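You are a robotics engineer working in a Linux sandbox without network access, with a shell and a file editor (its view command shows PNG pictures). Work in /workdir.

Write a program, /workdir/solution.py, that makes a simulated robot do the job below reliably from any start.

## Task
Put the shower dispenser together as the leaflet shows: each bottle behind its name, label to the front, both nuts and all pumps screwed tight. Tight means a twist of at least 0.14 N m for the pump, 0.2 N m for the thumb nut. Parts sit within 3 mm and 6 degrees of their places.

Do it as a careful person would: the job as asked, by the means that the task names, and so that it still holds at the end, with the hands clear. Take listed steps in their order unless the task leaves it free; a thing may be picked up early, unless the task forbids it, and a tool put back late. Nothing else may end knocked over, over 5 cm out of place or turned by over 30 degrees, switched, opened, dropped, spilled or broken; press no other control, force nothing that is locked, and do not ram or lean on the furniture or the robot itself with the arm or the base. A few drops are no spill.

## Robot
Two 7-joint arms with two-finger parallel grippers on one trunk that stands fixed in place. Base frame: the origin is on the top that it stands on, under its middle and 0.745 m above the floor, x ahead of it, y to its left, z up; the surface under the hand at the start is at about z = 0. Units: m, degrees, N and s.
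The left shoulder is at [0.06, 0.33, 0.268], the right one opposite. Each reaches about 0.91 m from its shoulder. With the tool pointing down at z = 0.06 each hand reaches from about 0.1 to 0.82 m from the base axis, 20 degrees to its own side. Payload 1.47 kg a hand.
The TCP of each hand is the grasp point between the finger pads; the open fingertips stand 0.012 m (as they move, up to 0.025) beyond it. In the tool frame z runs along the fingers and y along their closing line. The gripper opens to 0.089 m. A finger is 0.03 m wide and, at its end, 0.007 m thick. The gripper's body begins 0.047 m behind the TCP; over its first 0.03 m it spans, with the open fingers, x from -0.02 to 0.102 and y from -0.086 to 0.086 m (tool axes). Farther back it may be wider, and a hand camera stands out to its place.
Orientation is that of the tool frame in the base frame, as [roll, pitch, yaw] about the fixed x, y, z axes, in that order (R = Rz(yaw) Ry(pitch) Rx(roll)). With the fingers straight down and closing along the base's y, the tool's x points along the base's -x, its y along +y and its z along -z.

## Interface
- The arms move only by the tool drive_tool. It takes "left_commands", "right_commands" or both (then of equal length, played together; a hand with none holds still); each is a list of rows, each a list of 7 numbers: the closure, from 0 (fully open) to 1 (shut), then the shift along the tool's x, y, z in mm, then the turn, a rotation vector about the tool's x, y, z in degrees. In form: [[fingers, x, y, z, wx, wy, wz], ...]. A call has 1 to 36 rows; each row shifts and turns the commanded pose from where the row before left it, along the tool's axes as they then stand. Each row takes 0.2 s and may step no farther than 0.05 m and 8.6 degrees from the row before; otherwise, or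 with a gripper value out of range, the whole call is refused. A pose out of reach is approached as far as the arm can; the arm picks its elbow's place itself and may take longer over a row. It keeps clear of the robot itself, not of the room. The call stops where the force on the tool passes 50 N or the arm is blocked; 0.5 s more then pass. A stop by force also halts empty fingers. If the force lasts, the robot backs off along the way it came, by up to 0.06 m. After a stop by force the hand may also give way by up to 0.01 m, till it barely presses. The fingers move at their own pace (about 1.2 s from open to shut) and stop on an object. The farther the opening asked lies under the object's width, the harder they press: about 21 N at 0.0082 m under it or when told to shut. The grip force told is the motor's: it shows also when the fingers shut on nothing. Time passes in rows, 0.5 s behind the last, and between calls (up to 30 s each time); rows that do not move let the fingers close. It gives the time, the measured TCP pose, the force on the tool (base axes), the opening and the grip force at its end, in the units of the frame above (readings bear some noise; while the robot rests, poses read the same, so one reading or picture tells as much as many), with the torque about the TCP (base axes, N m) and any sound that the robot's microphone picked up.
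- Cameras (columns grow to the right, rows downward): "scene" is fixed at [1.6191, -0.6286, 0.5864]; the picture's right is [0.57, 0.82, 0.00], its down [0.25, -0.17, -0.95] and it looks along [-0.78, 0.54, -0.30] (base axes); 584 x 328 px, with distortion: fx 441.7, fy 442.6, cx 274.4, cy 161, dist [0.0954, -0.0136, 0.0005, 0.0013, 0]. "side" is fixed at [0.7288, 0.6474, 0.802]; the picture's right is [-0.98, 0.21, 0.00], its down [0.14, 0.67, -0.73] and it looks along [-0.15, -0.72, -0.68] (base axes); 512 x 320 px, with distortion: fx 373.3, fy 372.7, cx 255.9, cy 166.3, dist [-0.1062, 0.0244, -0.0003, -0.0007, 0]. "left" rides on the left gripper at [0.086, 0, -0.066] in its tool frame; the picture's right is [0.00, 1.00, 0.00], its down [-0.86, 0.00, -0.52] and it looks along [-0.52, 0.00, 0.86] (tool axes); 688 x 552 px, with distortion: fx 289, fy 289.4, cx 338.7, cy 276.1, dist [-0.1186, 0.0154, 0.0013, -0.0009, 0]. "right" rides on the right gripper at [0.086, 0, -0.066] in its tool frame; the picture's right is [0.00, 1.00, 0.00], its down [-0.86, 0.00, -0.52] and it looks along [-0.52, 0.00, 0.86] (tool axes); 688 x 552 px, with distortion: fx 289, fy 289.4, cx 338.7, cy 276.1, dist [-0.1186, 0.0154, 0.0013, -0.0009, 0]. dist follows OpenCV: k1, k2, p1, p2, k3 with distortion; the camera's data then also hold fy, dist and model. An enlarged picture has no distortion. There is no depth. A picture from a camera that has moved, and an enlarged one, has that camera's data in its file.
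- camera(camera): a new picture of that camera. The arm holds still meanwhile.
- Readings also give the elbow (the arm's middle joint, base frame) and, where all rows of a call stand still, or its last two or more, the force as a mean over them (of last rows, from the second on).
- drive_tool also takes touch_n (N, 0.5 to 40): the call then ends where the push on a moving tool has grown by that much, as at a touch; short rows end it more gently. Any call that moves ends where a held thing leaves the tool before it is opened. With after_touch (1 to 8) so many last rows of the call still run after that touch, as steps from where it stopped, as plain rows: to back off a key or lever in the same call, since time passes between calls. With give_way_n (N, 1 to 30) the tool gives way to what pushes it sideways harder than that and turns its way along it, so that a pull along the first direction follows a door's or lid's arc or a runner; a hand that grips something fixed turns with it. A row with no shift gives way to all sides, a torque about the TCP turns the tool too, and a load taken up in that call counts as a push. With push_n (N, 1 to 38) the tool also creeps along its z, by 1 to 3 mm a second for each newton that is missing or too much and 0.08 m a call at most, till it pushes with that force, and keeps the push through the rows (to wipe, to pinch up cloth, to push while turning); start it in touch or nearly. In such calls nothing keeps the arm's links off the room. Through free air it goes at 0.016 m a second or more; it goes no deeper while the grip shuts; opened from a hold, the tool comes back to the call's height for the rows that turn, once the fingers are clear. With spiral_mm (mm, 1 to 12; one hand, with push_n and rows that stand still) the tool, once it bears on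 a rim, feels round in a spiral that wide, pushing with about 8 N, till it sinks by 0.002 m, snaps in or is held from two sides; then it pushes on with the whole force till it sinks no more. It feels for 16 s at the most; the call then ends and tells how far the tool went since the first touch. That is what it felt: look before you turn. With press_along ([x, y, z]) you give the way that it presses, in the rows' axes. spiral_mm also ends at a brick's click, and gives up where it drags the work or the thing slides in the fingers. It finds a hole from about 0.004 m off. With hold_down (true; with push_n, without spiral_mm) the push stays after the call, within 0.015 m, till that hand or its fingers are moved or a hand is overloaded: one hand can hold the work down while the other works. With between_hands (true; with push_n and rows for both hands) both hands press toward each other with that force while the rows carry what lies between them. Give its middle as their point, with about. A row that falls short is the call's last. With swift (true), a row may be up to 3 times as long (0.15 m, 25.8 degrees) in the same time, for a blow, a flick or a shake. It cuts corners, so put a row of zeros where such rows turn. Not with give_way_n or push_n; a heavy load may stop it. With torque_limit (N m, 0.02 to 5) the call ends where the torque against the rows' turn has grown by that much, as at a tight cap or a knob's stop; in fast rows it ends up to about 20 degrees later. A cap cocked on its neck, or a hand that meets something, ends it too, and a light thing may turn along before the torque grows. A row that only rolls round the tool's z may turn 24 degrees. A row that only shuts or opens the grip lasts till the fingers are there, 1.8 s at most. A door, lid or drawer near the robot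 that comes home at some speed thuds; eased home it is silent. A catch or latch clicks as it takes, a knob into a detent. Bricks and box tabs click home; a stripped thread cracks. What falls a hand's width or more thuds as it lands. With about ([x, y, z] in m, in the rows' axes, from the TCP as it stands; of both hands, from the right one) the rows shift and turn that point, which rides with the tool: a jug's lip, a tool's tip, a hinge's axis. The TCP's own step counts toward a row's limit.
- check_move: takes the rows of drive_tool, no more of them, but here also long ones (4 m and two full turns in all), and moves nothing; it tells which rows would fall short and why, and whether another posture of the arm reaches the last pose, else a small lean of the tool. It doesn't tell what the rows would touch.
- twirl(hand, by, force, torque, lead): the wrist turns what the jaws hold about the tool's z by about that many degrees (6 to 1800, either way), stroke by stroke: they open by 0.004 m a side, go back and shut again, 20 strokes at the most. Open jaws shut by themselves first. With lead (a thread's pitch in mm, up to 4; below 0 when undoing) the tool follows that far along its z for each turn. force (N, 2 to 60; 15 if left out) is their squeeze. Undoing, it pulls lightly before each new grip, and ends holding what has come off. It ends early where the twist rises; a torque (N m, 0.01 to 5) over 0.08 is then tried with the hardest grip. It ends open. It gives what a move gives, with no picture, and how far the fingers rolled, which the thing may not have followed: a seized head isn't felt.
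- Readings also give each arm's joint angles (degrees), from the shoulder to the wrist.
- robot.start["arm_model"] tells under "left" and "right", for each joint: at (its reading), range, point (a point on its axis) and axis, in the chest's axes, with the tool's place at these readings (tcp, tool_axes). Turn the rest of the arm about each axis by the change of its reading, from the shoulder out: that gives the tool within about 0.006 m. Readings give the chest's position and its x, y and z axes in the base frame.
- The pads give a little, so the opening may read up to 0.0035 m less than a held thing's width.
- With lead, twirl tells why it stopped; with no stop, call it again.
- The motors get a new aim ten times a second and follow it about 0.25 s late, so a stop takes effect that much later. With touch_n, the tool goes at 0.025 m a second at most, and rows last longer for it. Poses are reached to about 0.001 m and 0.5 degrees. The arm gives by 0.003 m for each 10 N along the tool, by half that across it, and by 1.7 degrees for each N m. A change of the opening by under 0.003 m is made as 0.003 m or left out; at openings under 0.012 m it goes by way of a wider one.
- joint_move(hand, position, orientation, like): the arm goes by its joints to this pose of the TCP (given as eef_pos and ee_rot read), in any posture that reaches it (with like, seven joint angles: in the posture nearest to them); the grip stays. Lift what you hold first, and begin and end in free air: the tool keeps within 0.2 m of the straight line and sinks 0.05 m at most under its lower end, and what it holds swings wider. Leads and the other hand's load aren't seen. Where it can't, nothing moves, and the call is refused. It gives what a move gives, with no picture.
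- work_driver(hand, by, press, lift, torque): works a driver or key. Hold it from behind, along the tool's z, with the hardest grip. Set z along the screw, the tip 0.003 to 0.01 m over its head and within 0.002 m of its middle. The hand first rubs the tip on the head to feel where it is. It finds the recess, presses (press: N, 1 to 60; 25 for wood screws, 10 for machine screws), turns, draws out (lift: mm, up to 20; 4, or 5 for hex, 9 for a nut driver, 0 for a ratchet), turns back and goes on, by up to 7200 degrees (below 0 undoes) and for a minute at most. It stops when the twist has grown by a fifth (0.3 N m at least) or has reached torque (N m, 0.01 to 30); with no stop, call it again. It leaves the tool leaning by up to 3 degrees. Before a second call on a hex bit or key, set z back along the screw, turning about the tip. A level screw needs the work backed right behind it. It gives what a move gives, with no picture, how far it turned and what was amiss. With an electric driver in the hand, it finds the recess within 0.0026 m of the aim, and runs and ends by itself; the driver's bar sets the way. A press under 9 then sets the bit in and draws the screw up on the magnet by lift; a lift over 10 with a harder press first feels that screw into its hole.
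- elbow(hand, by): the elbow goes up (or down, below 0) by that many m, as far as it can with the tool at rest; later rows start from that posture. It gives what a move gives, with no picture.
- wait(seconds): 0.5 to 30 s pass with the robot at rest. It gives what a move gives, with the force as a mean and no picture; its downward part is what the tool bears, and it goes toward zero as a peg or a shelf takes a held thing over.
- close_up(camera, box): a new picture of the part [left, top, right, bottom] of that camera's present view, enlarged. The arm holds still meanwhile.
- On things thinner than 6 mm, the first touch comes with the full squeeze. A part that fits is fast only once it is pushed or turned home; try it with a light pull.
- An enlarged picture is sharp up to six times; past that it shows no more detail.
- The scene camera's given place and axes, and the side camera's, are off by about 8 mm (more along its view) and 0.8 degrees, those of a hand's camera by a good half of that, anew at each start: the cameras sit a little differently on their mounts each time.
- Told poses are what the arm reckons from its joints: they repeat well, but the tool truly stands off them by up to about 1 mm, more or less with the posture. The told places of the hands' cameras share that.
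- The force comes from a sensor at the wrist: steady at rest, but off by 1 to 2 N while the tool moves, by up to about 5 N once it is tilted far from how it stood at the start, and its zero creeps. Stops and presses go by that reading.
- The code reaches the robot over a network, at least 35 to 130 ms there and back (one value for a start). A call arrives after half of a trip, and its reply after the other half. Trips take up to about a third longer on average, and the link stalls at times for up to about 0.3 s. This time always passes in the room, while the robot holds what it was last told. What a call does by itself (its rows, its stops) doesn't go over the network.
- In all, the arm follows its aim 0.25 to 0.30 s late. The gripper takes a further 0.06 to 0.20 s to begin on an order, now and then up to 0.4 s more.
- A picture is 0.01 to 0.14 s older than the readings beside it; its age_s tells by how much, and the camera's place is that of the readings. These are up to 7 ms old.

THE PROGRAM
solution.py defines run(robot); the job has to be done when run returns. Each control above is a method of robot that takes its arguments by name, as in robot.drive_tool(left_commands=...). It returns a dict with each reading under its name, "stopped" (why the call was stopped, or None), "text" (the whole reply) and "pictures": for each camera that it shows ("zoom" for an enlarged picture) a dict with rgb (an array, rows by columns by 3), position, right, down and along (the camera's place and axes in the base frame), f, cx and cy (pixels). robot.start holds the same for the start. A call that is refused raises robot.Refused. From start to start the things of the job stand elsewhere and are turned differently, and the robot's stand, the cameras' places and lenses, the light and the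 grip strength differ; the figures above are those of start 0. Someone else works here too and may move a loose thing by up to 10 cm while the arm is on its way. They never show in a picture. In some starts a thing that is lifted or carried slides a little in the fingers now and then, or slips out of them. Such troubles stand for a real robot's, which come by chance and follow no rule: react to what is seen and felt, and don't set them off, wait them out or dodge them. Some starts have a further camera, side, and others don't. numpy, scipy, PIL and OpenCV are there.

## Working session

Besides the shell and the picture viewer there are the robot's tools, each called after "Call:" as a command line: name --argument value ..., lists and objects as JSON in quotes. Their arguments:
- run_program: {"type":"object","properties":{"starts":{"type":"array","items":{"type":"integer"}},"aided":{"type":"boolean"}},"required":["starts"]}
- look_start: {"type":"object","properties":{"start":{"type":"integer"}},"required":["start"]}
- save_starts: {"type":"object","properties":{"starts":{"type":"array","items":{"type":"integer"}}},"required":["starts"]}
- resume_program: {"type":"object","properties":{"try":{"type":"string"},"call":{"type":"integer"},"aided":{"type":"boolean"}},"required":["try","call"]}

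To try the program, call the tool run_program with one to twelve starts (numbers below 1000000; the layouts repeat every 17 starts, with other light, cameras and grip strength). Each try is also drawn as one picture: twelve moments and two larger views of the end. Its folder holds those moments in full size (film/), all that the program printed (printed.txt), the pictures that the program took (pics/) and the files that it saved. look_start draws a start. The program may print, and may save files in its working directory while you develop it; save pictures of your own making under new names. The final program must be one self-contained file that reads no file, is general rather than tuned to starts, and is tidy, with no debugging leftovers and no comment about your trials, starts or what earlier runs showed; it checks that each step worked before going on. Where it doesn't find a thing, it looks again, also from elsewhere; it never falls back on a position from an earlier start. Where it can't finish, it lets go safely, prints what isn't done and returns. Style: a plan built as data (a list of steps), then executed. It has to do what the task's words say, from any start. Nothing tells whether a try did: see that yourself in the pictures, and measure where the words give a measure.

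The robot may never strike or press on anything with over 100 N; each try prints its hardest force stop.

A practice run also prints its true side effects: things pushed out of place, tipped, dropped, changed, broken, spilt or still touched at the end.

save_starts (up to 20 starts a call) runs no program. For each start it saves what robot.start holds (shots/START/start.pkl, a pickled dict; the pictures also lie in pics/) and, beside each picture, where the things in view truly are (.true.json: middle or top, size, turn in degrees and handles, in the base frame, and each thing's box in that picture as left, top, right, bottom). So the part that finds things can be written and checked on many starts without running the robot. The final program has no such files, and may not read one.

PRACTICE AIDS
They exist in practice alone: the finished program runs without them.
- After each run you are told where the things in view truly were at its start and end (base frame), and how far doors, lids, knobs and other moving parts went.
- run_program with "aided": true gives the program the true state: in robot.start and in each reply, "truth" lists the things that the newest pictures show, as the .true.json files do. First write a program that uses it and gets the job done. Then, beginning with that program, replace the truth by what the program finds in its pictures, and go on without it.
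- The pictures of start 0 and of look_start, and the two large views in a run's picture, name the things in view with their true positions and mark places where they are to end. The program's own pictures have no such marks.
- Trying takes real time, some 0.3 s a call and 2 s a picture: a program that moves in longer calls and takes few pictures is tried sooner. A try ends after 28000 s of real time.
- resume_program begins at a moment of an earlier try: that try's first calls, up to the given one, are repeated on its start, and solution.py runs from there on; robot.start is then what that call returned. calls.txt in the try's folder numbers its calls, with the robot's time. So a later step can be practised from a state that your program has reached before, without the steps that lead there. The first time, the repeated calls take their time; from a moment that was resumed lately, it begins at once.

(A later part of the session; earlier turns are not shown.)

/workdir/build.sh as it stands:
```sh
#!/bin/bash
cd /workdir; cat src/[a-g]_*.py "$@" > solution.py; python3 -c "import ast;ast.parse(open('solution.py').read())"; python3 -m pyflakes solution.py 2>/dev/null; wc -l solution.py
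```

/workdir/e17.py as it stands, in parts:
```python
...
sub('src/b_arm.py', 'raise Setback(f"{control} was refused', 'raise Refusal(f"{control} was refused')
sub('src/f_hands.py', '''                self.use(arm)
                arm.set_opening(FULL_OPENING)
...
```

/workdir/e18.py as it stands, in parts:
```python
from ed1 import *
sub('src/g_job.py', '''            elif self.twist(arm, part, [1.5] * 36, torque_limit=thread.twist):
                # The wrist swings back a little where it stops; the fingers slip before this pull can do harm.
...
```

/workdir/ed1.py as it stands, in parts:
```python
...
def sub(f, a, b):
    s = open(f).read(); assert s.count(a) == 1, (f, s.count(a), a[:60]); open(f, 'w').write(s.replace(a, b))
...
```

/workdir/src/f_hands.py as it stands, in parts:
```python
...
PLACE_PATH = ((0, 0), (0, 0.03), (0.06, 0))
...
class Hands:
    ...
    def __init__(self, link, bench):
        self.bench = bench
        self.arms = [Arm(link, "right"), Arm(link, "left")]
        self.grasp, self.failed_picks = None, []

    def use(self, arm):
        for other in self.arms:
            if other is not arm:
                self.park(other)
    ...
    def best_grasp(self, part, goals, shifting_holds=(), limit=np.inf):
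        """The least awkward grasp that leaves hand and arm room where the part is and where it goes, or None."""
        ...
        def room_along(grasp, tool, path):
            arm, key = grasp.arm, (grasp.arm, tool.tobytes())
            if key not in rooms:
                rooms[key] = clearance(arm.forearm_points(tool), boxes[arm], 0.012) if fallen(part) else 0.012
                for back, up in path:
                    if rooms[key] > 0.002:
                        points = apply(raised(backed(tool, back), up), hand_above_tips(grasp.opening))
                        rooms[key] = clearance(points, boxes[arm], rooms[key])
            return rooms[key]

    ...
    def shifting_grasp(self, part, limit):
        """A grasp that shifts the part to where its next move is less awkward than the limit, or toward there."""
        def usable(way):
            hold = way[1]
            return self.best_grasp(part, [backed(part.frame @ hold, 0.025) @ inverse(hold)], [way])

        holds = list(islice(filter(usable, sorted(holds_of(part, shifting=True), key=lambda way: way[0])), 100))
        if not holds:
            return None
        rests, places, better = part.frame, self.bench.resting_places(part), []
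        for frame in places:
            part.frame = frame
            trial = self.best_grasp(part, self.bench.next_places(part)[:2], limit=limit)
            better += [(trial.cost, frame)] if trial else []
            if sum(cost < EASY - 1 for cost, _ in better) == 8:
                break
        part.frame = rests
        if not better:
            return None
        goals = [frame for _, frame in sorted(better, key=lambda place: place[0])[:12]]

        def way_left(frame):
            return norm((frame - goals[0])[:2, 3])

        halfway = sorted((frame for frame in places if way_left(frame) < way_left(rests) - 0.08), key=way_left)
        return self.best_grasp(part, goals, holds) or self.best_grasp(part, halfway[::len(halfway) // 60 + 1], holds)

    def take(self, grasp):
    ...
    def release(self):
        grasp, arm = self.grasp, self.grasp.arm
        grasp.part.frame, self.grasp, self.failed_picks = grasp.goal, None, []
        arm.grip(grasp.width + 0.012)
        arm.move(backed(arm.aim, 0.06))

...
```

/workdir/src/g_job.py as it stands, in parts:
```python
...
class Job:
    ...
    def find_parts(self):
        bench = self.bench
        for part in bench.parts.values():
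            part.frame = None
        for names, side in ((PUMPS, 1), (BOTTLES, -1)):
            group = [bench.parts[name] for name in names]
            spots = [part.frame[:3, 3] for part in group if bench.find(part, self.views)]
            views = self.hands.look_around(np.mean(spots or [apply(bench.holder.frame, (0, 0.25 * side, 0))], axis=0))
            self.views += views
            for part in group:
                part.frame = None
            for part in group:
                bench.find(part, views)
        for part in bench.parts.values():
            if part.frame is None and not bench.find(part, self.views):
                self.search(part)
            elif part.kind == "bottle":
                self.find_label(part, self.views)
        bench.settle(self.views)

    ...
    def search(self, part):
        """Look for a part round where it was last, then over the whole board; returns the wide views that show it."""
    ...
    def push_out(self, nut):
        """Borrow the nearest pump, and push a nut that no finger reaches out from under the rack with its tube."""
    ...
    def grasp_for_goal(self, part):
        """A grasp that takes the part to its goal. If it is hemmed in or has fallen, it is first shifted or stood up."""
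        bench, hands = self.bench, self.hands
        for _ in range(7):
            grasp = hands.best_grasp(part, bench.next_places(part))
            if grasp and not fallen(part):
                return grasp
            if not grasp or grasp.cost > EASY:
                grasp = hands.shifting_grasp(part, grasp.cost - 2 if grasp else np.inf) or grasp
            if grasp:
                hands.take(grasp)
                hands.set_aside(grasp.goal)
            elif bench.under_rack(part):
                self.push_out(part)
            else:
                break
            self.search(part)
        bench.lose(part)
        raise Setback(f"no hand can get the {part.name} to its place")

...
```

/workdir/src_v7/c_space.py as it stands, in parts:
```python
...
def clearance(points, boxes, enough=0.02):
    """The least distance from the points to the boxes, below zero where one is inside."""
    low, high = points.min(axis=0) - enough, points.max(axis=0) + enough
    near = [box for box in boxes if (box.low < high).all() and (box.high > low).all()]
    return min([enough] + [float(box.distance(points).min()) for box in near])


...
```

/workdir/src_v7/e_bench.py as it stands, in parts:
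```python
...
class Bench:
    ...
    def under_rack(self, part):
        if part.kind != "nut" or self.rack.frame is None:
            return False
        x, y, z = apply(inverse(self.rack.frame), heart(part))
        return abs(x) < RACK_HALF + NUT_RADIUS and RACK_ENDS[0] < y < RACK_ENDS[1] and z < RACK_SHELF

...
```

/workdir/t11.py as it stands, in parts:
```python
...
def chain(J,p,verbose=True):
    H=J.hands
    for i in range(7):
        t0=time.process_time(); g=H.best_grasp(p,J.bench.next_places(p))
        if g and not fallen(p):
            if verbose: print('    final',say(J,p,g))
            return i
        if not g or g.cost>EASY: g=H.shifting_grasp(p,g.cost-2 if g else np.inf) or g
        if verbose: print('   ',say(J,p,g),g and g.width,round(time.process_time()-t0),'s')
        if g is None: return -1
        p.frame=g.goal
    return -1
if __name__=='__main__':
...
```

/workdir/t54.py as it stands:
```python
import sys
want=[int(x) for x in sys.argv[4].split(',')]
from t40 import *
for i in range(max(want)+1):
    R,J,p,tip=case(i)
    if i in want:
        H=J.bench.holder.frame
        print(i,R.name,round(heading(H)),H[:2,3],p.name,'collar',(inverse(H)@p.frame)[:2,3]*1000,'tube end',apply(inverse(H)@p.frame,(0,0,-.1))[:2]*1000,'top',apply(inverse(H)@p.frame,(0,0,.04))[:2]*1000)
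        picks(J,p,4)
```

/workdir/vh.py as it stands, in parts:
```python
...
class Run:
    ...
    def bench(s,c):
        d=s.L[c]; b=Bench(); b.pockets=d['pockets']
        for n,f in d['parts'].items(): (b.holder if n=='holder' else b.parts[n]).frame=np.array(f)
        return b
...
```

```bash
cd /workdir && cat > e19.py <<'EOF'
from ed1 import *
f='src/f_hands.py'
sub(f,'''        halfway = sorted((frame for frame in places if way_left(frame) < way_left(rests) - 0.08), key=way_left)
        return self.best_grasp(part, goals, holds) or self.best_grasp(part, halfway[::len(halfway) // 60 + 1], holds)
''','''        places.sort(key=way_left)
        halfway = [frame for frame in places if way_left(frame) < way_left(rests) - 0.08]
        for choice in (goals, halfway, places if limit == np.inf else []):
            grasp = self.best_grasp(part, choice[::len(choice) // 60 + 1], holds)
            if grasp:
                return grasp
        return None
''')
sub(f,'''        self.grasp, self.failed_picks = None, []

    def use''','''        self.grasp, self.failed_picks = None, []
        # The obstacles' boxes are oversize; as a last resort a hand that feels its way may cut into them this far.
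        self.leeway = 0.0

    def use''')
sub(f,'''                        rooms[key] = clearance(points, boxes[arm], rooms[key])
''','''                        room = clearance(points, boxes[arm], rooms[key]) + self.leeway * (back < 0.06)
                        rooms[key] = min(rooms[key], room)
''')
sub(f,'''        grasp.part.frame, self.grasp, self.failed_picks = grasp.goal, None, []
''','''        grasp.part.frame, self.grasp, self.failed_picks, self.leeway = grasp.goal, None, [], 0.0
''')
sub('src/g_job.py','''            else:
                break
            self.search(part)
''','''            else:
                hands.leeway = min(hands.leeway + 0.003, 0.006)
                break
            self.search(part)
''')
sub('t11.py','''        if g is None: return -1
        p.frame=g.goal
''','''        if g is None and H.leeway<.006 and not J.bench.under_rack(p): H.leeway+=.003; continue
        if g is None: return -1
        p.frame=g.goal; H.leeway=0
''')
EOF
python3 e19.py && ./build.sh && sed -i 's/        picks(J,p,4)/        print(chain(J,p))/' t54.py && (OMP_NUM_THREADS=1 python3 t54.py 11 60 pump 9,26,42,45,53 & OMP_NUM_THREADS=1 python3 t54.py 12 60 bottle 41 > v/n1.txt; wait; cat v/n1.txt)
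```

```text
1951 solution.py
9 025_start31 0 [ 0.5 -0. ] pump 3 collar [108.8 215.7] tube end [207.6 227.1] top [ 69.3 211.2]
    l cost 5.8 goal tilt 96 at [ 83.7 194.1] lean 5@-162->5@175 spare 0.04 0.05 0.006 48 s
    l cost 3.5 goal tilt 96 at [155.9 173.7] lean 8@84->8@171 spare 0.13 0.04 0.006 50 s
    l cost 2.9 goal tilt 0 at [ 0. 70.] lean 36@86->60@-56 spare 0.07 0.27 0.032 0 s
    final l cost 1.4 goal tilt 0 at [ 0. 70.] lean 0@33->0@33 spare 0.15 0.15
3
26 025_start22 0 [0.5 0.1] pump 2 collar [-63.7 173.4] tube end [-117.6   89.8] top [-42.2 206.9]
    NONE None 5 s
    l cost 4.4 goal tilt 96 at [ 109.3 -134.9] lean 6@-112->6@-59 spare 0.24 0.05 0.032 14 s
    l cost 4.7 goal tilt 0 at [ 45.2 270.5] lean 51@-60->45@55 spare 0.11 0.24 0.032 0 s
    final l cost 1.2 goal tilt 0 at [0. 0.] lean 0@86->0@30 spare 0.20 0.17
3
42 027_start40 -45 [0.4 0. ] pump 1 collar [-43.5 159. ] tube end [-98.   75.8] top [-21.7 192.2]
    NONE None 7 s
    NONE None 7 s
    l cost 6.6 goal tilt 96 at [ 97.5 128.2] lean 5@32->5@-52 spare 0.25 0.16 0.006 12 s
    r cost 2.9 goal tilt 0 at [  0. -70.] lean 51@67->45@123 spare 0.12 0.13 0.032 0 s
    final r cost 1.2 goal tilt 0 at [  0. -70.] lean 0@-46->0@-46 spare 0.24 0.24
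4
45 027_start15 45 [ 0.5 -0. ] pump 1 collar [-65.4 341.8] tube end [-25.  432.7] top [-81.6 305.4]
    NONE None 4 s
    NONE None 5 s
    l cost 7.4 goal tilt 96 at [108.4 134.8] lean 10@159->10@163 spare 0.00 0.24 0.006 8 s
    l cost 2.0 goal tilt 0 at [ -0. -70.] lean 36@166->60@-1 spare 0.12 0.19 0.032 0 s
    final l cost 1.5 goal tilt 0 at [ -0. -70.] lean 0@41->0@41 spare 0.10 0.10
4
53 033_start4 0 [ 0.5 -0. ] pump 2 collar [ 80.8 215.2] tube end [-18.  204.6] top [120.4 219.4]
    NONE None 5 s
    NONE None 5 s
    l cost 9.0 goal tilt 96 at [108.4 134.8] lean 16@114->16@23 spare 0.18 0.20 0.006 16 s
    l cost 0.6 goal tilt 96 at [156.  173.6] lean 6@119->6@84 spare 0.09 0.08 0.032 38 s
    l cost 2.6 goal tilt 0 at [ 0. -0.] lean 36@85->60@-80 spare 0.08 0.13 0.032 0 s
    final r cost 1.8 goal tilt 0 at [ 0. -0.] lean 0@-33->0@-33 spare 0.15 0.15
5
41 027_start35 0 [0.5 0.1] shower gel bottle collar [ -89.8 -118.6] tube end [-89.8 -18.6] top [ -89.8 -158.6]
    NONE None 1 s
    r cost 7.6 goal tilt 90 at [ -50. -180.] lean 48@87->48@97 spare 0.21 0.23 0.024 6 s
    r cost 2.2 goal tilt 0 at [ -50. -280.] lean 45@78->45@-138 spare 0.20 0.12 0.024 0 s
    final r cost 1.8 goal tilt 0 at [0. 0.] lean 0@-17->0@23 spare 0.25 0.09
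3
```

```bash
cd /workdir && cat > e20.py <<'EOF'
from ed1 import *
f='src/f_hands.py'
sub(f,'''                        room = clearance(points, boxes[arm], rooms[key]) + self.leeway * (back < 0.06)
                        rooms[key] = min(rooms[key], room)
''','''                        leeway = self.leeway * (back < 0.06 and path is not PLACE_PATH)
                        rooms[key] = min(rooms[key], clearance(points, boxes[arm], rooms[key]) + leeway)
''')
sub('src/g_job.py','''            elif bench.under_rack(part):
                self.push_out(part)
            else:
                hands.leeway = min(hands.leeway + 0.003, 0.006)
                break
''','''            else:
                hands.leeway = min(hands.leeway + 0.003, 0.006)
                if not bench.under_rack(part):
                    break
                self.push_out(part)
''')
EOF
python3 e20.py && ./build.sh && cat dev_drop.py dev_noscrew.py falls.py
```

```text
1951 solution.py


# ==== dev only: stage falls by opening the fingers on the way
DROP = {"bottle": 0.3, "bar": 0.4, "nut": 0.5, "pump": 0.5}
_carry = Hands.carry; _dropped = set(); _rng = [None]
def _staged(self):
    grasp = self.grasp; arm = grasp.arm
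    if _rng[0] is None: _rng[0] = np.random.default_rng(int(abs(arm.link.robot.start["left_eef_pos"][0] * 1e4 + arm.link.robot.start["right_eef_pos"][1] * 1e6)))
    if grasp.part.name in _dropped: return _carry(self)
    _dropped.add(grasp.part.name)
    if _rng[0].random() > DROP[grasp.part.kind]: return _carry(self)
    row = int(_rng[0].integers(2, 10)); calls = [0]; plain = arm.drive
    def drive(rows, **o):
        calls[0] += 1
        if calls[0] != 2: return plain(rows, **o)
        k = min(row, max(0, len(rows) - 3)); wide = float(1 - (HANDLES[grasp.part.kind].width + 0.008) / FULL_OPENING)
        rows = np.array(rows[:k + 3], float)
        commands = [[1.0 if i < k else wide, *(r[:3] * 1000).tolist(), *r[3:].tolist()] for i, r in enumerate(rows)][-36:]
        arm.run("drive_tool", **{f"{arm.name}_commands": commands})
        del arm.drive
        arm.grip(HANDLES[grasp.part.kind].width + 0.012); arm.grip()
        print("STAGED FALL of", grasp.part.name, np.round(arm.position, 3).tolist())
        return "the held thing left the tool"
    arm.drive = drive
    try: return _carry(self)
    finally: arm.__dict__.pop("drive", None)
Hands.carry = _staged
ATTEMPTS = 5
_carry_out = carry_out
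def carry_out(job, title, *a):
    ok = _carry_out(job, title, *a)
    if not ok: print("GAVE UP", title)
    return ok or not title.startswith(("find", "stand", "lay"))
PLAN = [s for s in PLAN if s[1] not in (Job.screw, Job.inspect)]
import sys,re
for run in sys.argv[1:]:
    print('=====',run); on=False; last=None; n=0
    for l in open(f'runs/{run}/log.txt'):
        l=l.rstrip(); m=re.match(r'(\d+) ',l)
        if m: n=int(m.group(1))
        if 'STAGED' in l or 'left the tool;' in l and m: on=True; cur=None
        if l.startswith('  # STEP'):
            t=l[9:]
            if on and cur is None: cur=t
            elif on and t!=cur: on=False; print('   -> next step at',n)
            continue
        if not on or m or l.startswith('NOTE heard') or 'left the tool' in l: continue
        if 'follow_holder' in l: continue
        l=re.sub(r"\{'[^']*': ([\d.]+)\}",r'\1',l).replace('  # ','').replace(', ',' ').replace('.0 ',' ').replace('-0 ','0 ')
        l=re.sub(r'^(stand|set|lay) [^:]*:','!!',l)
        if l!=last: print(n,l[:130])
        last=l
```

```bash
cd /workdir && sed -i 's/^DROP = .*/DROP = {"bottle": 0.25, "bar": 0.4, "nut": 0.4, "pump": 0.7}/; s/^ATTEMPTS = 5/ATTEMPTS = 7/' dev_drop.py && ./build.sh dev_noscrew.py dev_drop.py dev_log.py && rm -rf runs/03[2-5]_*/pics runs/03[2-5]_*/film
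```

```text
2067 solution.py
```

Call:
run_program --starts '[63,64,66,67,69,71,77,78]' --aided true

```text
start 63: the program ran to its end; ended at 1255 s after 634 calls; force stops 0; side effects: none; picture: runs/043_start63/film.png
truly, at the start (base frame, m): shampoo bottle middle [0.281, -0.181, 0.075], turned 78.0 degrees; shower gel bottle middle [0.243, -0.052, 0.075], turned 43.0 degrees; hand soap bottle middle [0.286, -0.28, 0.075], turned 49.0 degrees; locking bar middle [0.513, -0.06, 0.024], turned 45.0 degrees; pump middle [0.695, 0.15, 0.091], turned 135.0 degrees; pump middle [0.642, 0.203, 0.091], turned 135.0 degrees; pump middle [0.588, 0.256, 0.091], turned 135.0 degrees; thumb nut middle [0.643, 0.078, 0.017], turned 45.0 degrees; thumb nut middle [0.587, 0.134, 0.017], turned 45.0 degrees; shower dispenser leaflet middle [0.305, 0.327, 0.133], turned 42.0 degrees; dispenser holder middle [0.414, 0.039, 0.077], turned 45.0 degrees; beige work board middle [0.445, 0.007, 0.061], turned 45.0 degrees
truly, at the end (base frame, m): shampoo bottle middle [0.364, -0.011, 0.087], turned 45.0 degrees; shower gel bottle middle [0.414, 0.039, 0.087], turned 45.0 degrees; hand soap bottle middle [0.463, 0.089, 0.087], turned 45.0 degrees; locking bar middle [0.414, 0.038, 0.129], turned 45.0 degrees; pump middle [0.468, 0.084, 0.116], turned 43.0 degrees; pump middle [0.419, 0.033, 0.116], turned 39.0 degrees; pump middle [0.369, -0.017, 0.116], turned 41.0 degrees; thumb nut middle [0.327, -0.047, 0.146], turned 76.0 degrees; thumb nut middle [0.5, 0.125, 0.146], turned 123.0 degrees; shower dispenser leaflet middle [0.328, 0.328, 0.133], turned 43.0 degrees
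[71] NOTE heard: thud
[73] STAGED FALL of shower gel bottle [0.28, -0.032, 0.304]
[73] stand the shower gel bottle behind its name: the left hand did not arrive (the held thing left the tool)
[203] NOTE heard: thud
[205] STAGED FALL of pump 1 [0.484, 0.131, 0.297]
[205] set pump 1 on its thread: the left hand did not arrive (the held thing left the tool)
[279] set pump 1 on its thread: the fingers did not close on the pump 1
[310] NOTE the left upper arm leant on something, up to 5 N
[311] NOTE the left upper arm leant on something, up to 13 N | stopped in row 7 (left hand): the force on the tool changed by as much as was asked; the commanded
[312] NOTE the left upper arm leant on something, up to 11 N
[313] NOTE the left upper arm leant on something, up to 11 N
[314] NOTE the left upper arm leant on something, up to 7 N
[408] NOTE heard: thud
[410] STAGED FALL of pump 2 [0.465, 0.075, 0.298]
[410] set pump 2 on its thread: the left hand did not arrive (the held thing left the tool)
[507] NOTE heard: thud
[509] STAGED FALL of pump 3 [0.492, 0.099, 0.299]
[509] set pump 3 on its thread: the left hand did not arrive (the held thing left the tool)
[634] The dispenser is put together.
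[634] real time 2025 cpu 287 turned []

start 64: the program ran to its end; ended at 685 s after 381 calls; force stops 0; side effects: none; picture: runs/043_start64/film.png
truly, at the start (base frame, m): shampoo bottle middle [0.56, -0.288, 0.075], turned 96.0 degrees; shower gel bottle middle [0.47, -0.23, 0.075], turned 82.0 degrees; hand soap bottle middle [0.645, -0.315, 0.075], turned -92.0 degrees; locking bar middle [0.655, -0.03, 0.024], turned 90.0 degrees; pump middle [0.635, 0.247, 0.091], turned -180.0 degrees; pump middle [0.56, 0.247, 0.091], turned -180.0 degrees; pump middle [0.485, 0.247, 0.091], turned -180.0 degrees; thumb nut middle [0.658, 0.16, 0.017], turned 86.0 degrees; thumb nut middle [0.57, 0.16, 0.017], turned 90.0 degrees; shower dispenser leaflet middle [0.238, 0.081, 0.133], turned 83.0 degrees; dispenser holder middle [0.515, -0.03, 0.077], turned 90.0 degrees; beige work board middle [0.56, -0.03, 0.061], turned 90.0 degrees
truly, at the end (base frame, m): shampoo bottle middle [0.516, -0.099, 0.087], turned 90.0 degrees; shower gel bottle middle [0.516, -0.03, 0.087], turned 90.0 degrees; hand soap bottle middle [0.516, 0.04, 0.087], turned 90.0 degrees; locking bar middle [0.515, -0.031, 0.129], turned 90.0 degrees; pump middle [0.523, 0.04, 0.116], turned 88.0 degrees; pump middle [0.523, -0.03, 0.116], turned 89.0 degrees; pump middle [0.523, -0.099, 0.116], turned 89.0 degrees; thumb nut middle [0.515, -0.152, 0.146], turned -9.0 degrees; thumb nut middle [0.515, 0.092, 0.146], turned 153.0 degrees; shower dispenser leaflet middle [0.238, 0.081, 0.133], turned 83.0 degrees
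[77] NOTE heard: thud
[79] STAGED FALL of hand soap bottle [0.624, -0.258, 0.304]
[79] stand the hand soap bottle behind its name: the right hand did not arrive (the held thing left the tool)
[193] NOTE heard: thud
[195] STAGED FALL of pump 1 [0.502, 0.056, 0.295]
[195] set pump 1 on its thread: the left hand did not arrive (the held thing left the tool)
[217] set pump 1 on its thread: no hand can get the pump 1 to its place
[381] The dispenser is put together.
[381] real time 1160 cpu 145 turned []

start 66: the program ran to its end; ended at 2277 s after 1118 calls; force stops 0; side effects: sd gel pump on the floor; picture: runs/043_start66/film.png
truly, at the start (base frame, m): shampoo bottle middle [0.671, -0.161, 0.075], turned 141.0 degrees; shower gel bottle middle [0.566, -0.184, 0.075], turned 127.0 degrees; hand soap bottle middle [0.775, -0.138, 0.075], turned 139.0 degrees; locking bar middle [0.555, 0.089, 0.024], turned 135.0 degrees; pump middle [0.345, 0.27, 0.091], turned -135.0 degrees; pump middle [0.292, 0.217, 0.091], turned -135.0 degrees; pump middle [0.239, 0.164, 0.091], turned -135.0 degrees; thumb nut middle [0.429, 0.225, 0.017], turned 180.0 degrees; thumb nut middle [0.361, 0.163, 0.017], turned 135.0 degrees; shower dispenser leaflet middle [0.271, -0.186, 0.076], turned 135.0 degrees; beige work board middle [0.488, 0.021, 0.061], turned 135.0 degrees; dispenser holder middle [0.456, -0.011, 0.077], turned 135.0 degrees
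truly, at the end (base frame, m): shampoo bottle middle [0.507, -0.059, 0.087], turned 135.0 degrees; shower gel bottle middle [0.456, -0.01, 0.087], turned 134.0 degrees; hand soap bottle middle [0.407, 0.039, 0.087], turned 135.0 degrees; locking bar middle [0.458, -0.01, 0.129], turned 135.0 degrees; pump middle [0.358, 0.212, 0.074], turned -155.0 degrees; pump middle [0.787, 0.196, -0.725], turned -99.0 degrees; pump middle [0.513, -0.054, 0.116], turned 132.0 degrees; thumb nut middle [0.544, -0.096, 0.146], turned -133.0 degrees; thumb nut middle [0.37, 0.076, 0.146], turned 108.0 degrees; shower dispenser leaflet middle [0.271, -0.187, 0.076], turned 135.0 degrees
ap bottle behind its name: the fingers met something on the way to the hand soap bottle
[315] stand the hand soap bottle behind its name: the right hand did not arrive (stopped in row 4 (right hand): the held thing left the tool; the commanded pose is now the measured one)
[344] stand the hand soap bottle behind its name: the right hand did not arrive (stopped in row 7 (right hand): the held thing left the tool; the commanded pose is now the measured one)
[373] stand the hand soap bottle behind its name: the right hand did not arrive (stopped in row 13 (right hand): the held thing left the tool; the commanded pose is now the measured one)
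[486] STAGED FALL of thumb nut 1 [0.429, 0.226, 0.066]
[486] set thumb nut 1 on its thread: the left hand did not arrive (the held thing left the tool)
[531] STAGED FALL of thumb nut 2 [0.363, 0.161, 0.068]
[531] set thumb nut 2 on its thread: the left hand did not arrive (the held thing left the tool)
[576] NOTE heard: thud
[578] STAGED FALL of pump 1 [0.365, 0.06, 0.296]
[578] set pump 1 on its thread: the left hand did not arrive (the held thing left the tool)
[712] NOTE heard: thud
[714] NOTE heard: thud
[714] STAGED FALL of pump 2 [0.436, 0.021, 0.298]
[714] set pump 2 on its thread: the left hand did not arrive (the held thing left the tool)
[753] set pump 2 on its thread: the pump 2 is not to be found
[793] set pump 2 on its thread: the pump 2 is not to be found
[832] set pump 2 on its thread: the pump 2 is not to be found
[871] set pump 2 on its thread: the pump 2 is not to be found
[909] set pump 2 on its thread: the pump 2 is not to be found
[948] set pump 2 on its thread: the pump 2 is not to be found
[948] GAVE UP set pump 2 on its thread
[955] NOTE heard: thud
[957] STAGED FALL of pump 3 [0.374, 0.173, 0.286]
[957] set pump 3 on its thread: the left hand did not arrive (the held thing left the tool)
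[983] set pump 3 on its thread: the fingers met something on the way to the pump 3
[1009] set pump 3 on its thread: the fingers met something on the way to the pump 3
[1036] set pump 3 on its thread: the fingers met something on the way to the pump 3
[1063] set pump 3 on its thread: the fingers met something on the way to the pump 3
[1088] set pump 3 on its thread: the fingers met something on the way to the pump 3
[1115] set pump 3 on its thread: the fingers met something on the way to the pump 3
[1116] GAVE UP set pump 3 on its thread
[1118] The dispenser is put together.
[1118] real time 3357 cpu 637 turned []

start 67: the program ran to its end; ended at 1207 s after 568 calls; force stops 0; side effects: none; picture: runs/043_start67/film.png
truly, at the start (base frame, m): shampoo bottle middle [0.56, -0.338, 0.075], turned 96.0 degrees; shower gel bottle middle [0.47, -0.28, 0.075], turned 82.0 degrees; hand soap bottle middle [0.647, -0.358, 0.075], turned 171.0 degrees; locking bar middle [0.655, -0.08, 0.024], turned 90.0 degrees; pump middle [0.635, 0.197, 0.091], turned -180.0 degrees; pump middle [0.56, 0.197, 0.091], turned -180.0 degrees; pump middle [0.485, 0.197, 0.091], turned -180.0 degrees; thumb nut middle [0.642, 0.092, 0.017], turned -142.0 degrees; thumb nut middle [0.572, 0.091, 0.017], turned 90.0 degrees; red t-shirt middle [0.54, 0.736, 0.028], its own corners (two of the hem, then the upper outer ends) [[0.603, 0.718, 0.002], [0.574, 0.805, 0.002], [0.544, 0.832, 0.001], [0.584, 0.654, 0.001]], the middle of its top edge [0.44, 0.757, 0.002], 20% lying open
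truly, at the end (base frame, m): shampoo bottle middle [0.515, -0.15, 0.087], turned 90.0 degrees; shower gel bottle middle [0.516, -0.081, 0.087], turned 90.0 degrees; hand soap bottle middle [0.514, -0.011, 0.087], turned 90.0 degrees; locking bar middle [0.516, -0.081, 0.129], turned 90.0 degrees; pump middle [0.685, -0.054, 0.021], turned 112.0 degrees; pump middle [0.523, -0.081, 0.116], turned 86.0 degrees; pump middle [0.523, -0.15, 0.116], turned 89.0 degrees; thumb nut middle [0.515, 0.042, 0.146], turned -134.0 degrees; thumb nut middle [0.515, -0.202, 0.146], turned 106.0 degrees
[11] find the holder: the holder and its name plates are not seen clearly
[66] NOTE heard: thud
[68] STAGED FALL of shampoo bottle [0.551, -0.298, 0.304]
[68] stand the shampoo bottle behind its name: the right hand did not arrive (the held thing left the tool)
[85] stand the shampoo bottle behind its name: the fingers met something on the way to the shampoo bottle
[258] NOTE heard: thud
[260] STAGED FALL of pump 1 [0.501, -0.024, 0.299]
[260] set pump 1 on its thread: the left hand did not arrive (the held thing left the tool)
[417] NOTE heard: thud
[419] STAGED FALL of pump 3 [0.561, 0.064, 0.286]
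[419] set pump 3 on its thread: the left hand did not arrive (the held thing left the tool)
[445] set pump 3 on its thread: the fingers did not close on the pump 3
[465] NOTE the right upper arm leant on something, up to 15 N
[466] NOTE the right upper arm leant on something, up to 14 N
[466] set pump 3 on its thread: the fingers did not close on the pump 3
[467] NOTE the right upper arm leant on something, up to 12 N
[468] NOTE the right upper arm leant on something, up to 12 N
[493] set pump 3 on its thread: the fingers did not close on the pump 3
[520] set pump 3 on its thread: the fingers did not close on the pump 3
[539] NOTE the right upper arm leant on something, up to 7 N
[540] NOTE the right upper arm leant on something, up to 62 N | hardest press of base, trunk or arm so far: 52 N | stops so far: 1 | stopped in row 15 (right han
[540] set pump 3 on its thread: the fingers met something on the way to the pump 3
[541] NOTE the right upper arm leant on something, up to 18 N | hardest press of base, trunk or arm so far: 52 N | stops so far: 1
[564] set pump 3 on its thread: the fingers did not close on the pump 3
[566] GAVE UP set pump 3 on its thread
[568] The dispenser is put together.
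[568] real time 2106 cpu 462 turned []

start 69: the program ran to its end; ended at 1005 s after 559 calls; force stops 0; side effects: none; picture: runs/043_start69/film.png
truly, at the start (base frame, m): shampoo bottle middle [0.56, -0.188, 0.075], turned 96.0 degrees; shower gel bottle middle [0.47, -0.13, 0.075], turned 82.0 degrees; hand soap bottle middle [0.65, -0.246, 0.075], turned 94.0 degrees; locking bar middle [0.655, 0.07, 0.024], turned 90.0 degrees; pump middle [0.635, 0.347, 0.091], turned -180.0 degrees; pump middle [0.56, 0.347, 0.091], turned -180.0 degrees; pump middle [0.485, 0.347, 0.091], turned -180.0 degrees; thumb nut middle [0.631, 0.269, 0.017], turned -164.0 degrees; thumb nut middle [0.553, 0.275, 0.017], turned -91.0 degrees; shower dispenser leaflet middle [0.271, 0.178, 0.133], turned 98.0 degrees; dispenser holder middle [0.515, 0.07, 0.077], turned 90.0 degrees; beige work board middle [0.56, 0.07, 0.061], turned 90.0 degrees
truly, at the end (base frame, m): shampoo bottle middle [0.516, 0.001, 0.087], turned 90.0 degrees; shower gel bottle middle [0.514, 0.07, 0.087], turned 90.0 degrees; hand soap bottle middle [0.514, 0.141, 0.087], turned 90.0 degrees; locking bar middle [0.514, 0.069, 0.129], turned 90.0 degrees; pump middle [0.522, 0.14, 0.116], turned 88.0 degrees; pump middle [0.555, 0.272, 0.037], turned 126.0 degrees; pump middle [0.523, 0.001, 0.116], turned 89.0 degrees; thumb nut middle [0.515, -0.052, 0.146], turned -146.0 degrees; thumb nut middle [0.515, 0.192, 0.146], turned -46.0 degrees; shower dispenser leaflet middle [0.271, 0.178, 0.133], turned 98.0 degrees
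[81] NOTE heard: thud
[83] STAGED FALL of hand soap bottle [0.626, -0.178, 0.304]
[83] stand the hand soap bottle behind its name: the right hand did not arrive (the held thing left the tool)
[133] NOTE heard: thud | stopped in row 12 (right hand): the held thing left the tool; the commanded pose is now the measured one
[133] stand the hand soap bottle behind its name: the right hand did not arrive (stopped in row 12 (right hand): the held thing left the tool; the commanded pose is now the measured one)
[161] stand the hand soap bottle behind its name: the right hand did not arrive (stopped in row 4 (right hand): the held thing left the tool; the commanded pose is now the measured one)
[235] NOTE heard: thud
[237] STAGED FALL of locking bar [0.641, 0.07, 0.191]
[237] lay the locking bar over the necks: the left hand did not arrive (the held thing left the tool)
[272] STAGED FALL of thumb nut 1 [0.63, 0.267, 0.069]
[272] set thumb nut 1 on its thread: the left hand did not arrive (the held thing left the tool)
[320] STAGED FALL of thumb nut 2 [0.552, 0.274, 0.069]
[320] set thumb nut 2 on its thread: the left hand did not arrive (the held thing left the tool)
[384] NOTE heard: thud
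[386] STAGED FALL of pump 2 [0.536, 0.195, 0.296]
[386] set pump 2 on its thread: the left hand did not arrive (the held thing left the tool)
[411] set pump 2 on its thread: the fingers met something on the way to the pump 2
[437] set pump 2 on its thread: the fingers met something on the way to the pump 2
[462] set pump 2 on its thread: the fingers met something on the way to the pump 2
[488] set pump 2 on its thread: the fingers met something on the way to the pump 2
[513] set pump 2 on its thread: the fingers met something on the way to the pump 2
[539] set pump 2 on its thread: the fingers met something on the way to the pump 2
[540] GAVE UP set pump 2 on its thread
[559] The dispenser is put together.
[559] real time 1592 cpu 247 turned []

start 71: the program ran to its end; ended at 544 s after 285 calls; force stops 0; side effects: none; picture: runs/043_start71/film.png
truly, at the start (base frame, m): shampoo bottle middle [0.56, -0.288, 0.075], turned 96.0 degrees; shower gel bottle middle [0.483, -0.245, 0.075], turned -31.0 degrees; hand soap bottle middle [0.637, -0.327, 0.075], turned -9.0 degrees; locking bar middle [0.655, -0.03, 0.024], turned 90.0 degrees; pump middle [0.635, 0.247, 0.091], turned -180.0 degrees; pump middle [0.56, 0.247, 0.091], turned -180.0 degrees; pump middle [0.485, 0.247, 0.091], turned -180.0 degrees; thumb nut middle [0.618, 0.149, 0.017], turned -155.0 degrees; thumb nut middle [0.57, 0.16, 0.017], turned 90.0 degrees; shower dispenser leaflet middle [0.22, -0.016, 0.133], turned 84.0 degrees; dispenser holder middle [0.515, -0.03, 0.077], turned 90.0 degrees; red t-shirt middle [0.54, 0.786, 0.028], its own corners (two of the hem, then the upper outer ends) [[0.603, 0.768, 0.002], [0.574, 0.855, 0.002], [0.544, 0.882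, 0.001], [0.584, 0.704, 0.001]], the middle of its top edge [0.44, 0.807, 0.002], 20% lying open; beige work board middle [0.56, -0.03, 0.061], turned 90.0 degrees
truly, at the end (base frame, m): shampoo bottle middle [0.492, -0.099, 0.087], turned 89.0 degrees; shower gel bottle middle [0.492, -0.03, 0.087], turned 89.0 degrees; hand soap bottle middle [0.493, 0.04, 0.087], turned 89.0 degrees; locking bar middle [0.56, -0.029, 0.012], turned 89.0 degrees; pump middle [0.635, 0.247, 0.091], turned 180.0 degrees; pump middle [0.56, 0.247, 0.091], turned 180.0 degrees; pump middle [0.485, 0.247, 0.091], turned 180.0 degrees; thumb nut middle [0.618, 0.149, 0.017], turned -155.0 degrees; thumb nut middle [0.57, 0.16, 0.017], turned 90.0 degrees
[53] NOTE heard: thud
[55] STAGED FALL of shampoo bottle [0.531, -0.167, 0.304]
[55] stand the shampoo bottle behind its name: the right hand did not arrive (the held thing left the tool)
[154] NOTE heard: thud
[156] STAGED FALL of locking bar [0.529, -0.031, 0.204]
[156] lay the locking bar over the necks: the right hand did not arrive (the held thing left the tool)
[187] lay the locking bar over the necks: the fingers did not close on the locking bar
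[207] lay the locking bar over the necks: the fingers did not close on the locking bar
[229] lay the locking bar over the necks: the fingers did not close on the locking bar
[249] lay the locking bar over the necks: the fingers did not close on the locking bar
[270] lay the locking bar over the necks: the fingers did not close on the locking bar
[283] lay the locking bar over the necks: no hand can get the locking bar to its place
[283] GAVE UP lay the locking bar over the necks
[285] Not done: lay the locking bar over the necks; set thumb nut 1 on its thread; set thumb nut 2 on its thread; set pump 1 on its thread; set pump 2 on its thread; set pump 3 on its thread; clear the hands
[285] real time 821 cpu 98 turned []

start 77: the program ran to its end; ended at 604 s after 307 calls; force stops 0; side effects: none; picture: runs/043_start77/film.png
truly, at the start (base frame, m): shampoo bottle middle [0.51, -0.238, 0.075], turned 96.0 degrees; shower gel bottle middle [0.42, -0.18, 0.075], turned 82.0 degrees; hand soap bottle middle [0.6, -0.296, 0.075], turned 94.0 degrees; locking bar middle [0.605, 0.02, 0.024], turned 90.0 degrees; pump middle [0.585, 0.297, 0.091], turned -180.0 degrees; pump middle [0.51, 0.297, 0.091], turned -180.0 degrees; pump middle [0.435, 0.297, 0.091], turned -180.0 degrees; thumb nut middle [0.6, 0.21, 0.017], turned 90.0 degrees; thumb nut middle [0.52, 0.21, 0.017], turned 90.0 degrees; dispenser holder middle [0.465, 0.02, 0.077], turned 90.0 degrees; beige work board middle [0.51, 0.02, 0.061], turned 90.0 degrees; shower dispenser leaflet middle [0.197, 0.035, 0.133], turned 94.0 degrees
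truly, at the end (base frame, m): shampoo bottle middle [0.428, -0.049, 0.087], turned 87.0 degrees; shower gel bottle middle [0.433, 0.022, 0.087], turned 87.0 degrees; hand soap bottle middle [0.437, 0.091, 0.087], turned 86.0 degrees; locking bar middle [0.5, 0.021, 0.012], turned 86.0 degrees; pump middle [0.585, 0.298, 0.091], turned -180.0 degrees; pump middle [0.51, 0.297, 0.091], turned -180.0 degrees; pump middle [0.435, 0.297, 0.091], turned -180.0 degrees; thumb nut middle [0.6, 0.21, 0.017], turned 90.0 degrees; thumb nut middle [0.52, 0.21, 0.017], turned 90.0 degrees; shower dispenser leaflet middle [0.197, 0.035, 0.133], turned 94.0 degrees
[55] STAGED FALL of shampoo bottle [0.51, -0.238, 0.29]
[55] stand the shampoo bottle behind its name: the right hand did not arrive (the held thing left the tool)
[86] NOTE heard: thud
[88] STAGED FALL of shower gel bottle [0.429, -0.138, 0.304]
[88] stand the shower gel bottle behind its name: the right hand did not arrive (the held thing left the tool)
[105] stand the shower gel bottle behind its name: the right hand did not arrive (stopped in row 4 (right hand): the held thing left the tool; the commanded pose is now the measured one)
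[182] NOTE heard: thud
[184] STAGED FALL of locking bar [0.464, 0.02, 0.204]
[184] lay the locking bar over the necks: the left hand did not arrive (the held thing left the tool)
[211] lay the locking bar over the necks: the fingers did not close on the locking bar
[234] lay the locking bar over the necks: the fingers did not close on the locking bar
[254] lay the locking bar over the necks: the fingers did not close on the locking bar
[273] lay the locking bar over the necks: the fingers did not close on the locking bar
[284] lay the locking bar over the necks: no hand can get the locking bar to its place
[303] lay the locking bar over the necks: the fingers did not close on the locking bar
[305] GAVE UP lay the locking bar over the necks
[307] Not done: lay the locking bar over the necks; set thumb nut 1 on its thread; set thumb nut 2 on its thread; set pump 1 on its thread; set pump 2 on its thread; set pump 3 on its thread; clear the hands
[307] real time 928 cpu 117 turned []

start 78: the program ran to its end; ended at 1356 s after 791 calls; force stops 0; side effects: none; picture: runs/043_start78/film.png
truly, at the start (base frame, m): shampoo bottle middle [0.517, -0.303, 0.075], turned -30.0 degrees; shower gel bottle middle [0.42, -0.23, 0.075], turned 82.0 degrees; hand soap bottle middle [0.614, -0.325, 0.075], turned -132.0 degrees; locking bar middle [0.605, -0.03, 0.024], turned 90.0 degrees; pump middle [0.585, 0.247, 0.091], turned -180.0 degrees; pump middle [0.51, 0.247, 0.091], turned -180.0 degrees; pump middle [0.435, 0.247, 0.091], turned -180.0 degrees; thumb nut middle [0.597, 0.179, 0.017], turned 99.0 degrees; thumb nut middle [0.538, 0.163, 0.017], turned 162.0 degrees; beige work board middle [0.51, -0.03, 0.061], turned 90.0 degrees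; dispenser holder middle [0.465, -0.03, 0.077], turned 90.0 degrees; shower dispenser leaflet middle [0.193, 0.028, 0.133], turned 82.0 degrees
truly, at the end (base frame, m): shampoo bottle middle [0.464, -0.099, 0.087], turned 91.0 degrees; shower gel bottle middle [0.462, -0.029, 0.087], turned 92.0 degrees; hand soap bottle middle [0.461, 0.041, 0.087], turned 91.0 degrees; locking bar middle [0.462, -0.029, 0.129], turned 91.0 degrees; pump middle [0.468, 0.041, 0.116], turned 90.0 degrees; pump middle [0.469, -0.029, 0.116], turned 89.0 degrees; pump middle [0.471, -0.099, 0.116], turned 88.0 degrees; thumb nut middle [0.313, 0.081, 0.008], turned -13.0 degrees; thumb nut middle [0.465, -0.151, 0.146], turned -87.0 degrees; shower dispenser leaflet middle [0.193, 0.028, 0.133], turned 82.0 degrees
[49] NOTE heard: thud
[51] STAGED FALL of shampoo bottle [0.517, -0.303, 0.304]
[51] stand the shampoo bottle behind its name: the right hand did not arrive (the held thing left the tool)
[111] NOTE heard: thud
[113] STAGED FALL of shower gel bottle [0.419, -0.231, 0.304]
[113] stand the shower gel bottle behind its name: the right hand did not arrive (the held thing left the tool)
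[175] stand the hand soap bottle behind its name: the hand soap bottle is not where it was seen
[205] lay the locking bar over the necks: the right hand did not arrive (stopped in row 4 (right hand): the held thing left the tool; the commanded pose is now the measured one)
[262] STAGED FALL of thumb nut 2 [0.602, 0.176, 0.071]
[262] set thumb nut 2 on its thread: the left hand did not arrive (the held thing left the tool)
[294] NOTE heard: thud | stopped in row 10 (left hand): the held thing left the tool; the commanded pose is now the measured one
[294] set thumb nut 2 on its thread: the left hand did not arrive (stopped in row 10 (left hand): the held thing left the tool; the commanded pose is now the measured one)
[367] set thumb nut 2 on its thread: the right hand did not arrive (stopped in row 11 (right hand): the held thing left the tool; the commanded pose is now the measured one)
[394] set thumb nut 2 on its thread: the thumb nut 2 is not where it was seen
[542] NOTE heard: thud | stopped in row 8 (right hand): the held thing left the tool; the commanded pose is now the measured one
[542] set thumb nut 2 on its thread: the right hand did not arrive (stopped in row 8 (right hand): the held thing left the tool; the commanded pose is now the measured one)
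[589] NOTE heard: thud
[591] STAGED FALL of pump 1 [0.449, 0.085, 0.297]
[591] set pump 1 on its thread: the left hand did not arrive (the held thing left the tool)
[622] NOTE heard: thud
[730] NOTE heard: thud
[732] STAGED FALL of pump 2 [0.495, 0.155, 0.296]
[732] set pump 2 on its thread: the left hand did not arrive (the held thing left the tool)
[791] The dispenser is put together.
[791] real time 2134 cpu 236 turned []
```

```bash
cd /workdir && ls && wc -l src/*.py && cat build.sh && cat lg.sh
```

```text
ba0.py
build.sh
c004.npy
dd.py
dev_drop.py
dev_exp1.py
dev_exp2.py
dev_exp3.py
dev_exp4.py
dev_log.py
dev_noscrew.py
dev_rack.py
dev_stage.py
dev_truth_bench.py
e10.py
e11.py
e12.py
e13.py
e14.py
e15.py
e16.py
e17.py
e18.py
e19.py
e2.py
e20.py
e3.py
e5.py
e6.py
e7.py
e8.py
e9.py
ed1.py
falls.py
fk.py
lg.sh
lib0.py
lib1.py
m1.py
m2.py
m3.py
mock.py
mont.py
off.py
pics
runs
shots
solution.py
src
src_v1
src_v2
src_v3
src_v4
src_v5
src_v6
src_v7
st1.py
start0
t1.py
t10.py
t11.py
t12.py
t13.py
t14.py
t15.py
t16.py
t17.py
t18.py
t19.py
t2.py
t20.py
t21.py
t22.py
t23.py
t24.py
t25.py
t26.py
t3.py
t30.py
t31.py
t32.py
t33.py
t34.py
t35.py
t36.py
t37.py
t38.py
t39.py
t4.py
t40.py
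t41.py
t42.py
t43.py
t44.py
t45.py
t46.py
t5.py
t50.py
t51.py
t52.py
t53.py
t54.py
t55.py
t6.py
t7.py
t8.py
t9.py
truth_tab.py
v
vh.py
  135 src/a_base.py
  196 src/b_arm.py
   92 src/c_space.py
  356 src/d_sight.py
  387 src/e_bench.py
  484 src/f_hands.py
  301 src/g_job.py
 1951 total
#!/bin/bash
cd /workdir; cat src/[a-g]_*.py "$@" > solution.py; python3 -c "import ast;ast.parse(open('solution.py').read())"; python3 -m pyflakes solution.py 2>/dev/null; wc -l solution.py
#!/bin/bash
# lg.sh rundir from to
awk -v a=$2 -v b=$3 '{ if ($1 ~ /^[0-9]+$/) n=$1; if (n>=a && n<=b) print }' runs/$1/log.txt | sed 's/; the commanded pose[^|]*//; s/the force on the tool changed by as much as was asked/TOUCH/; s/ hand)/)/' | cut -c1-${4:-330}
```

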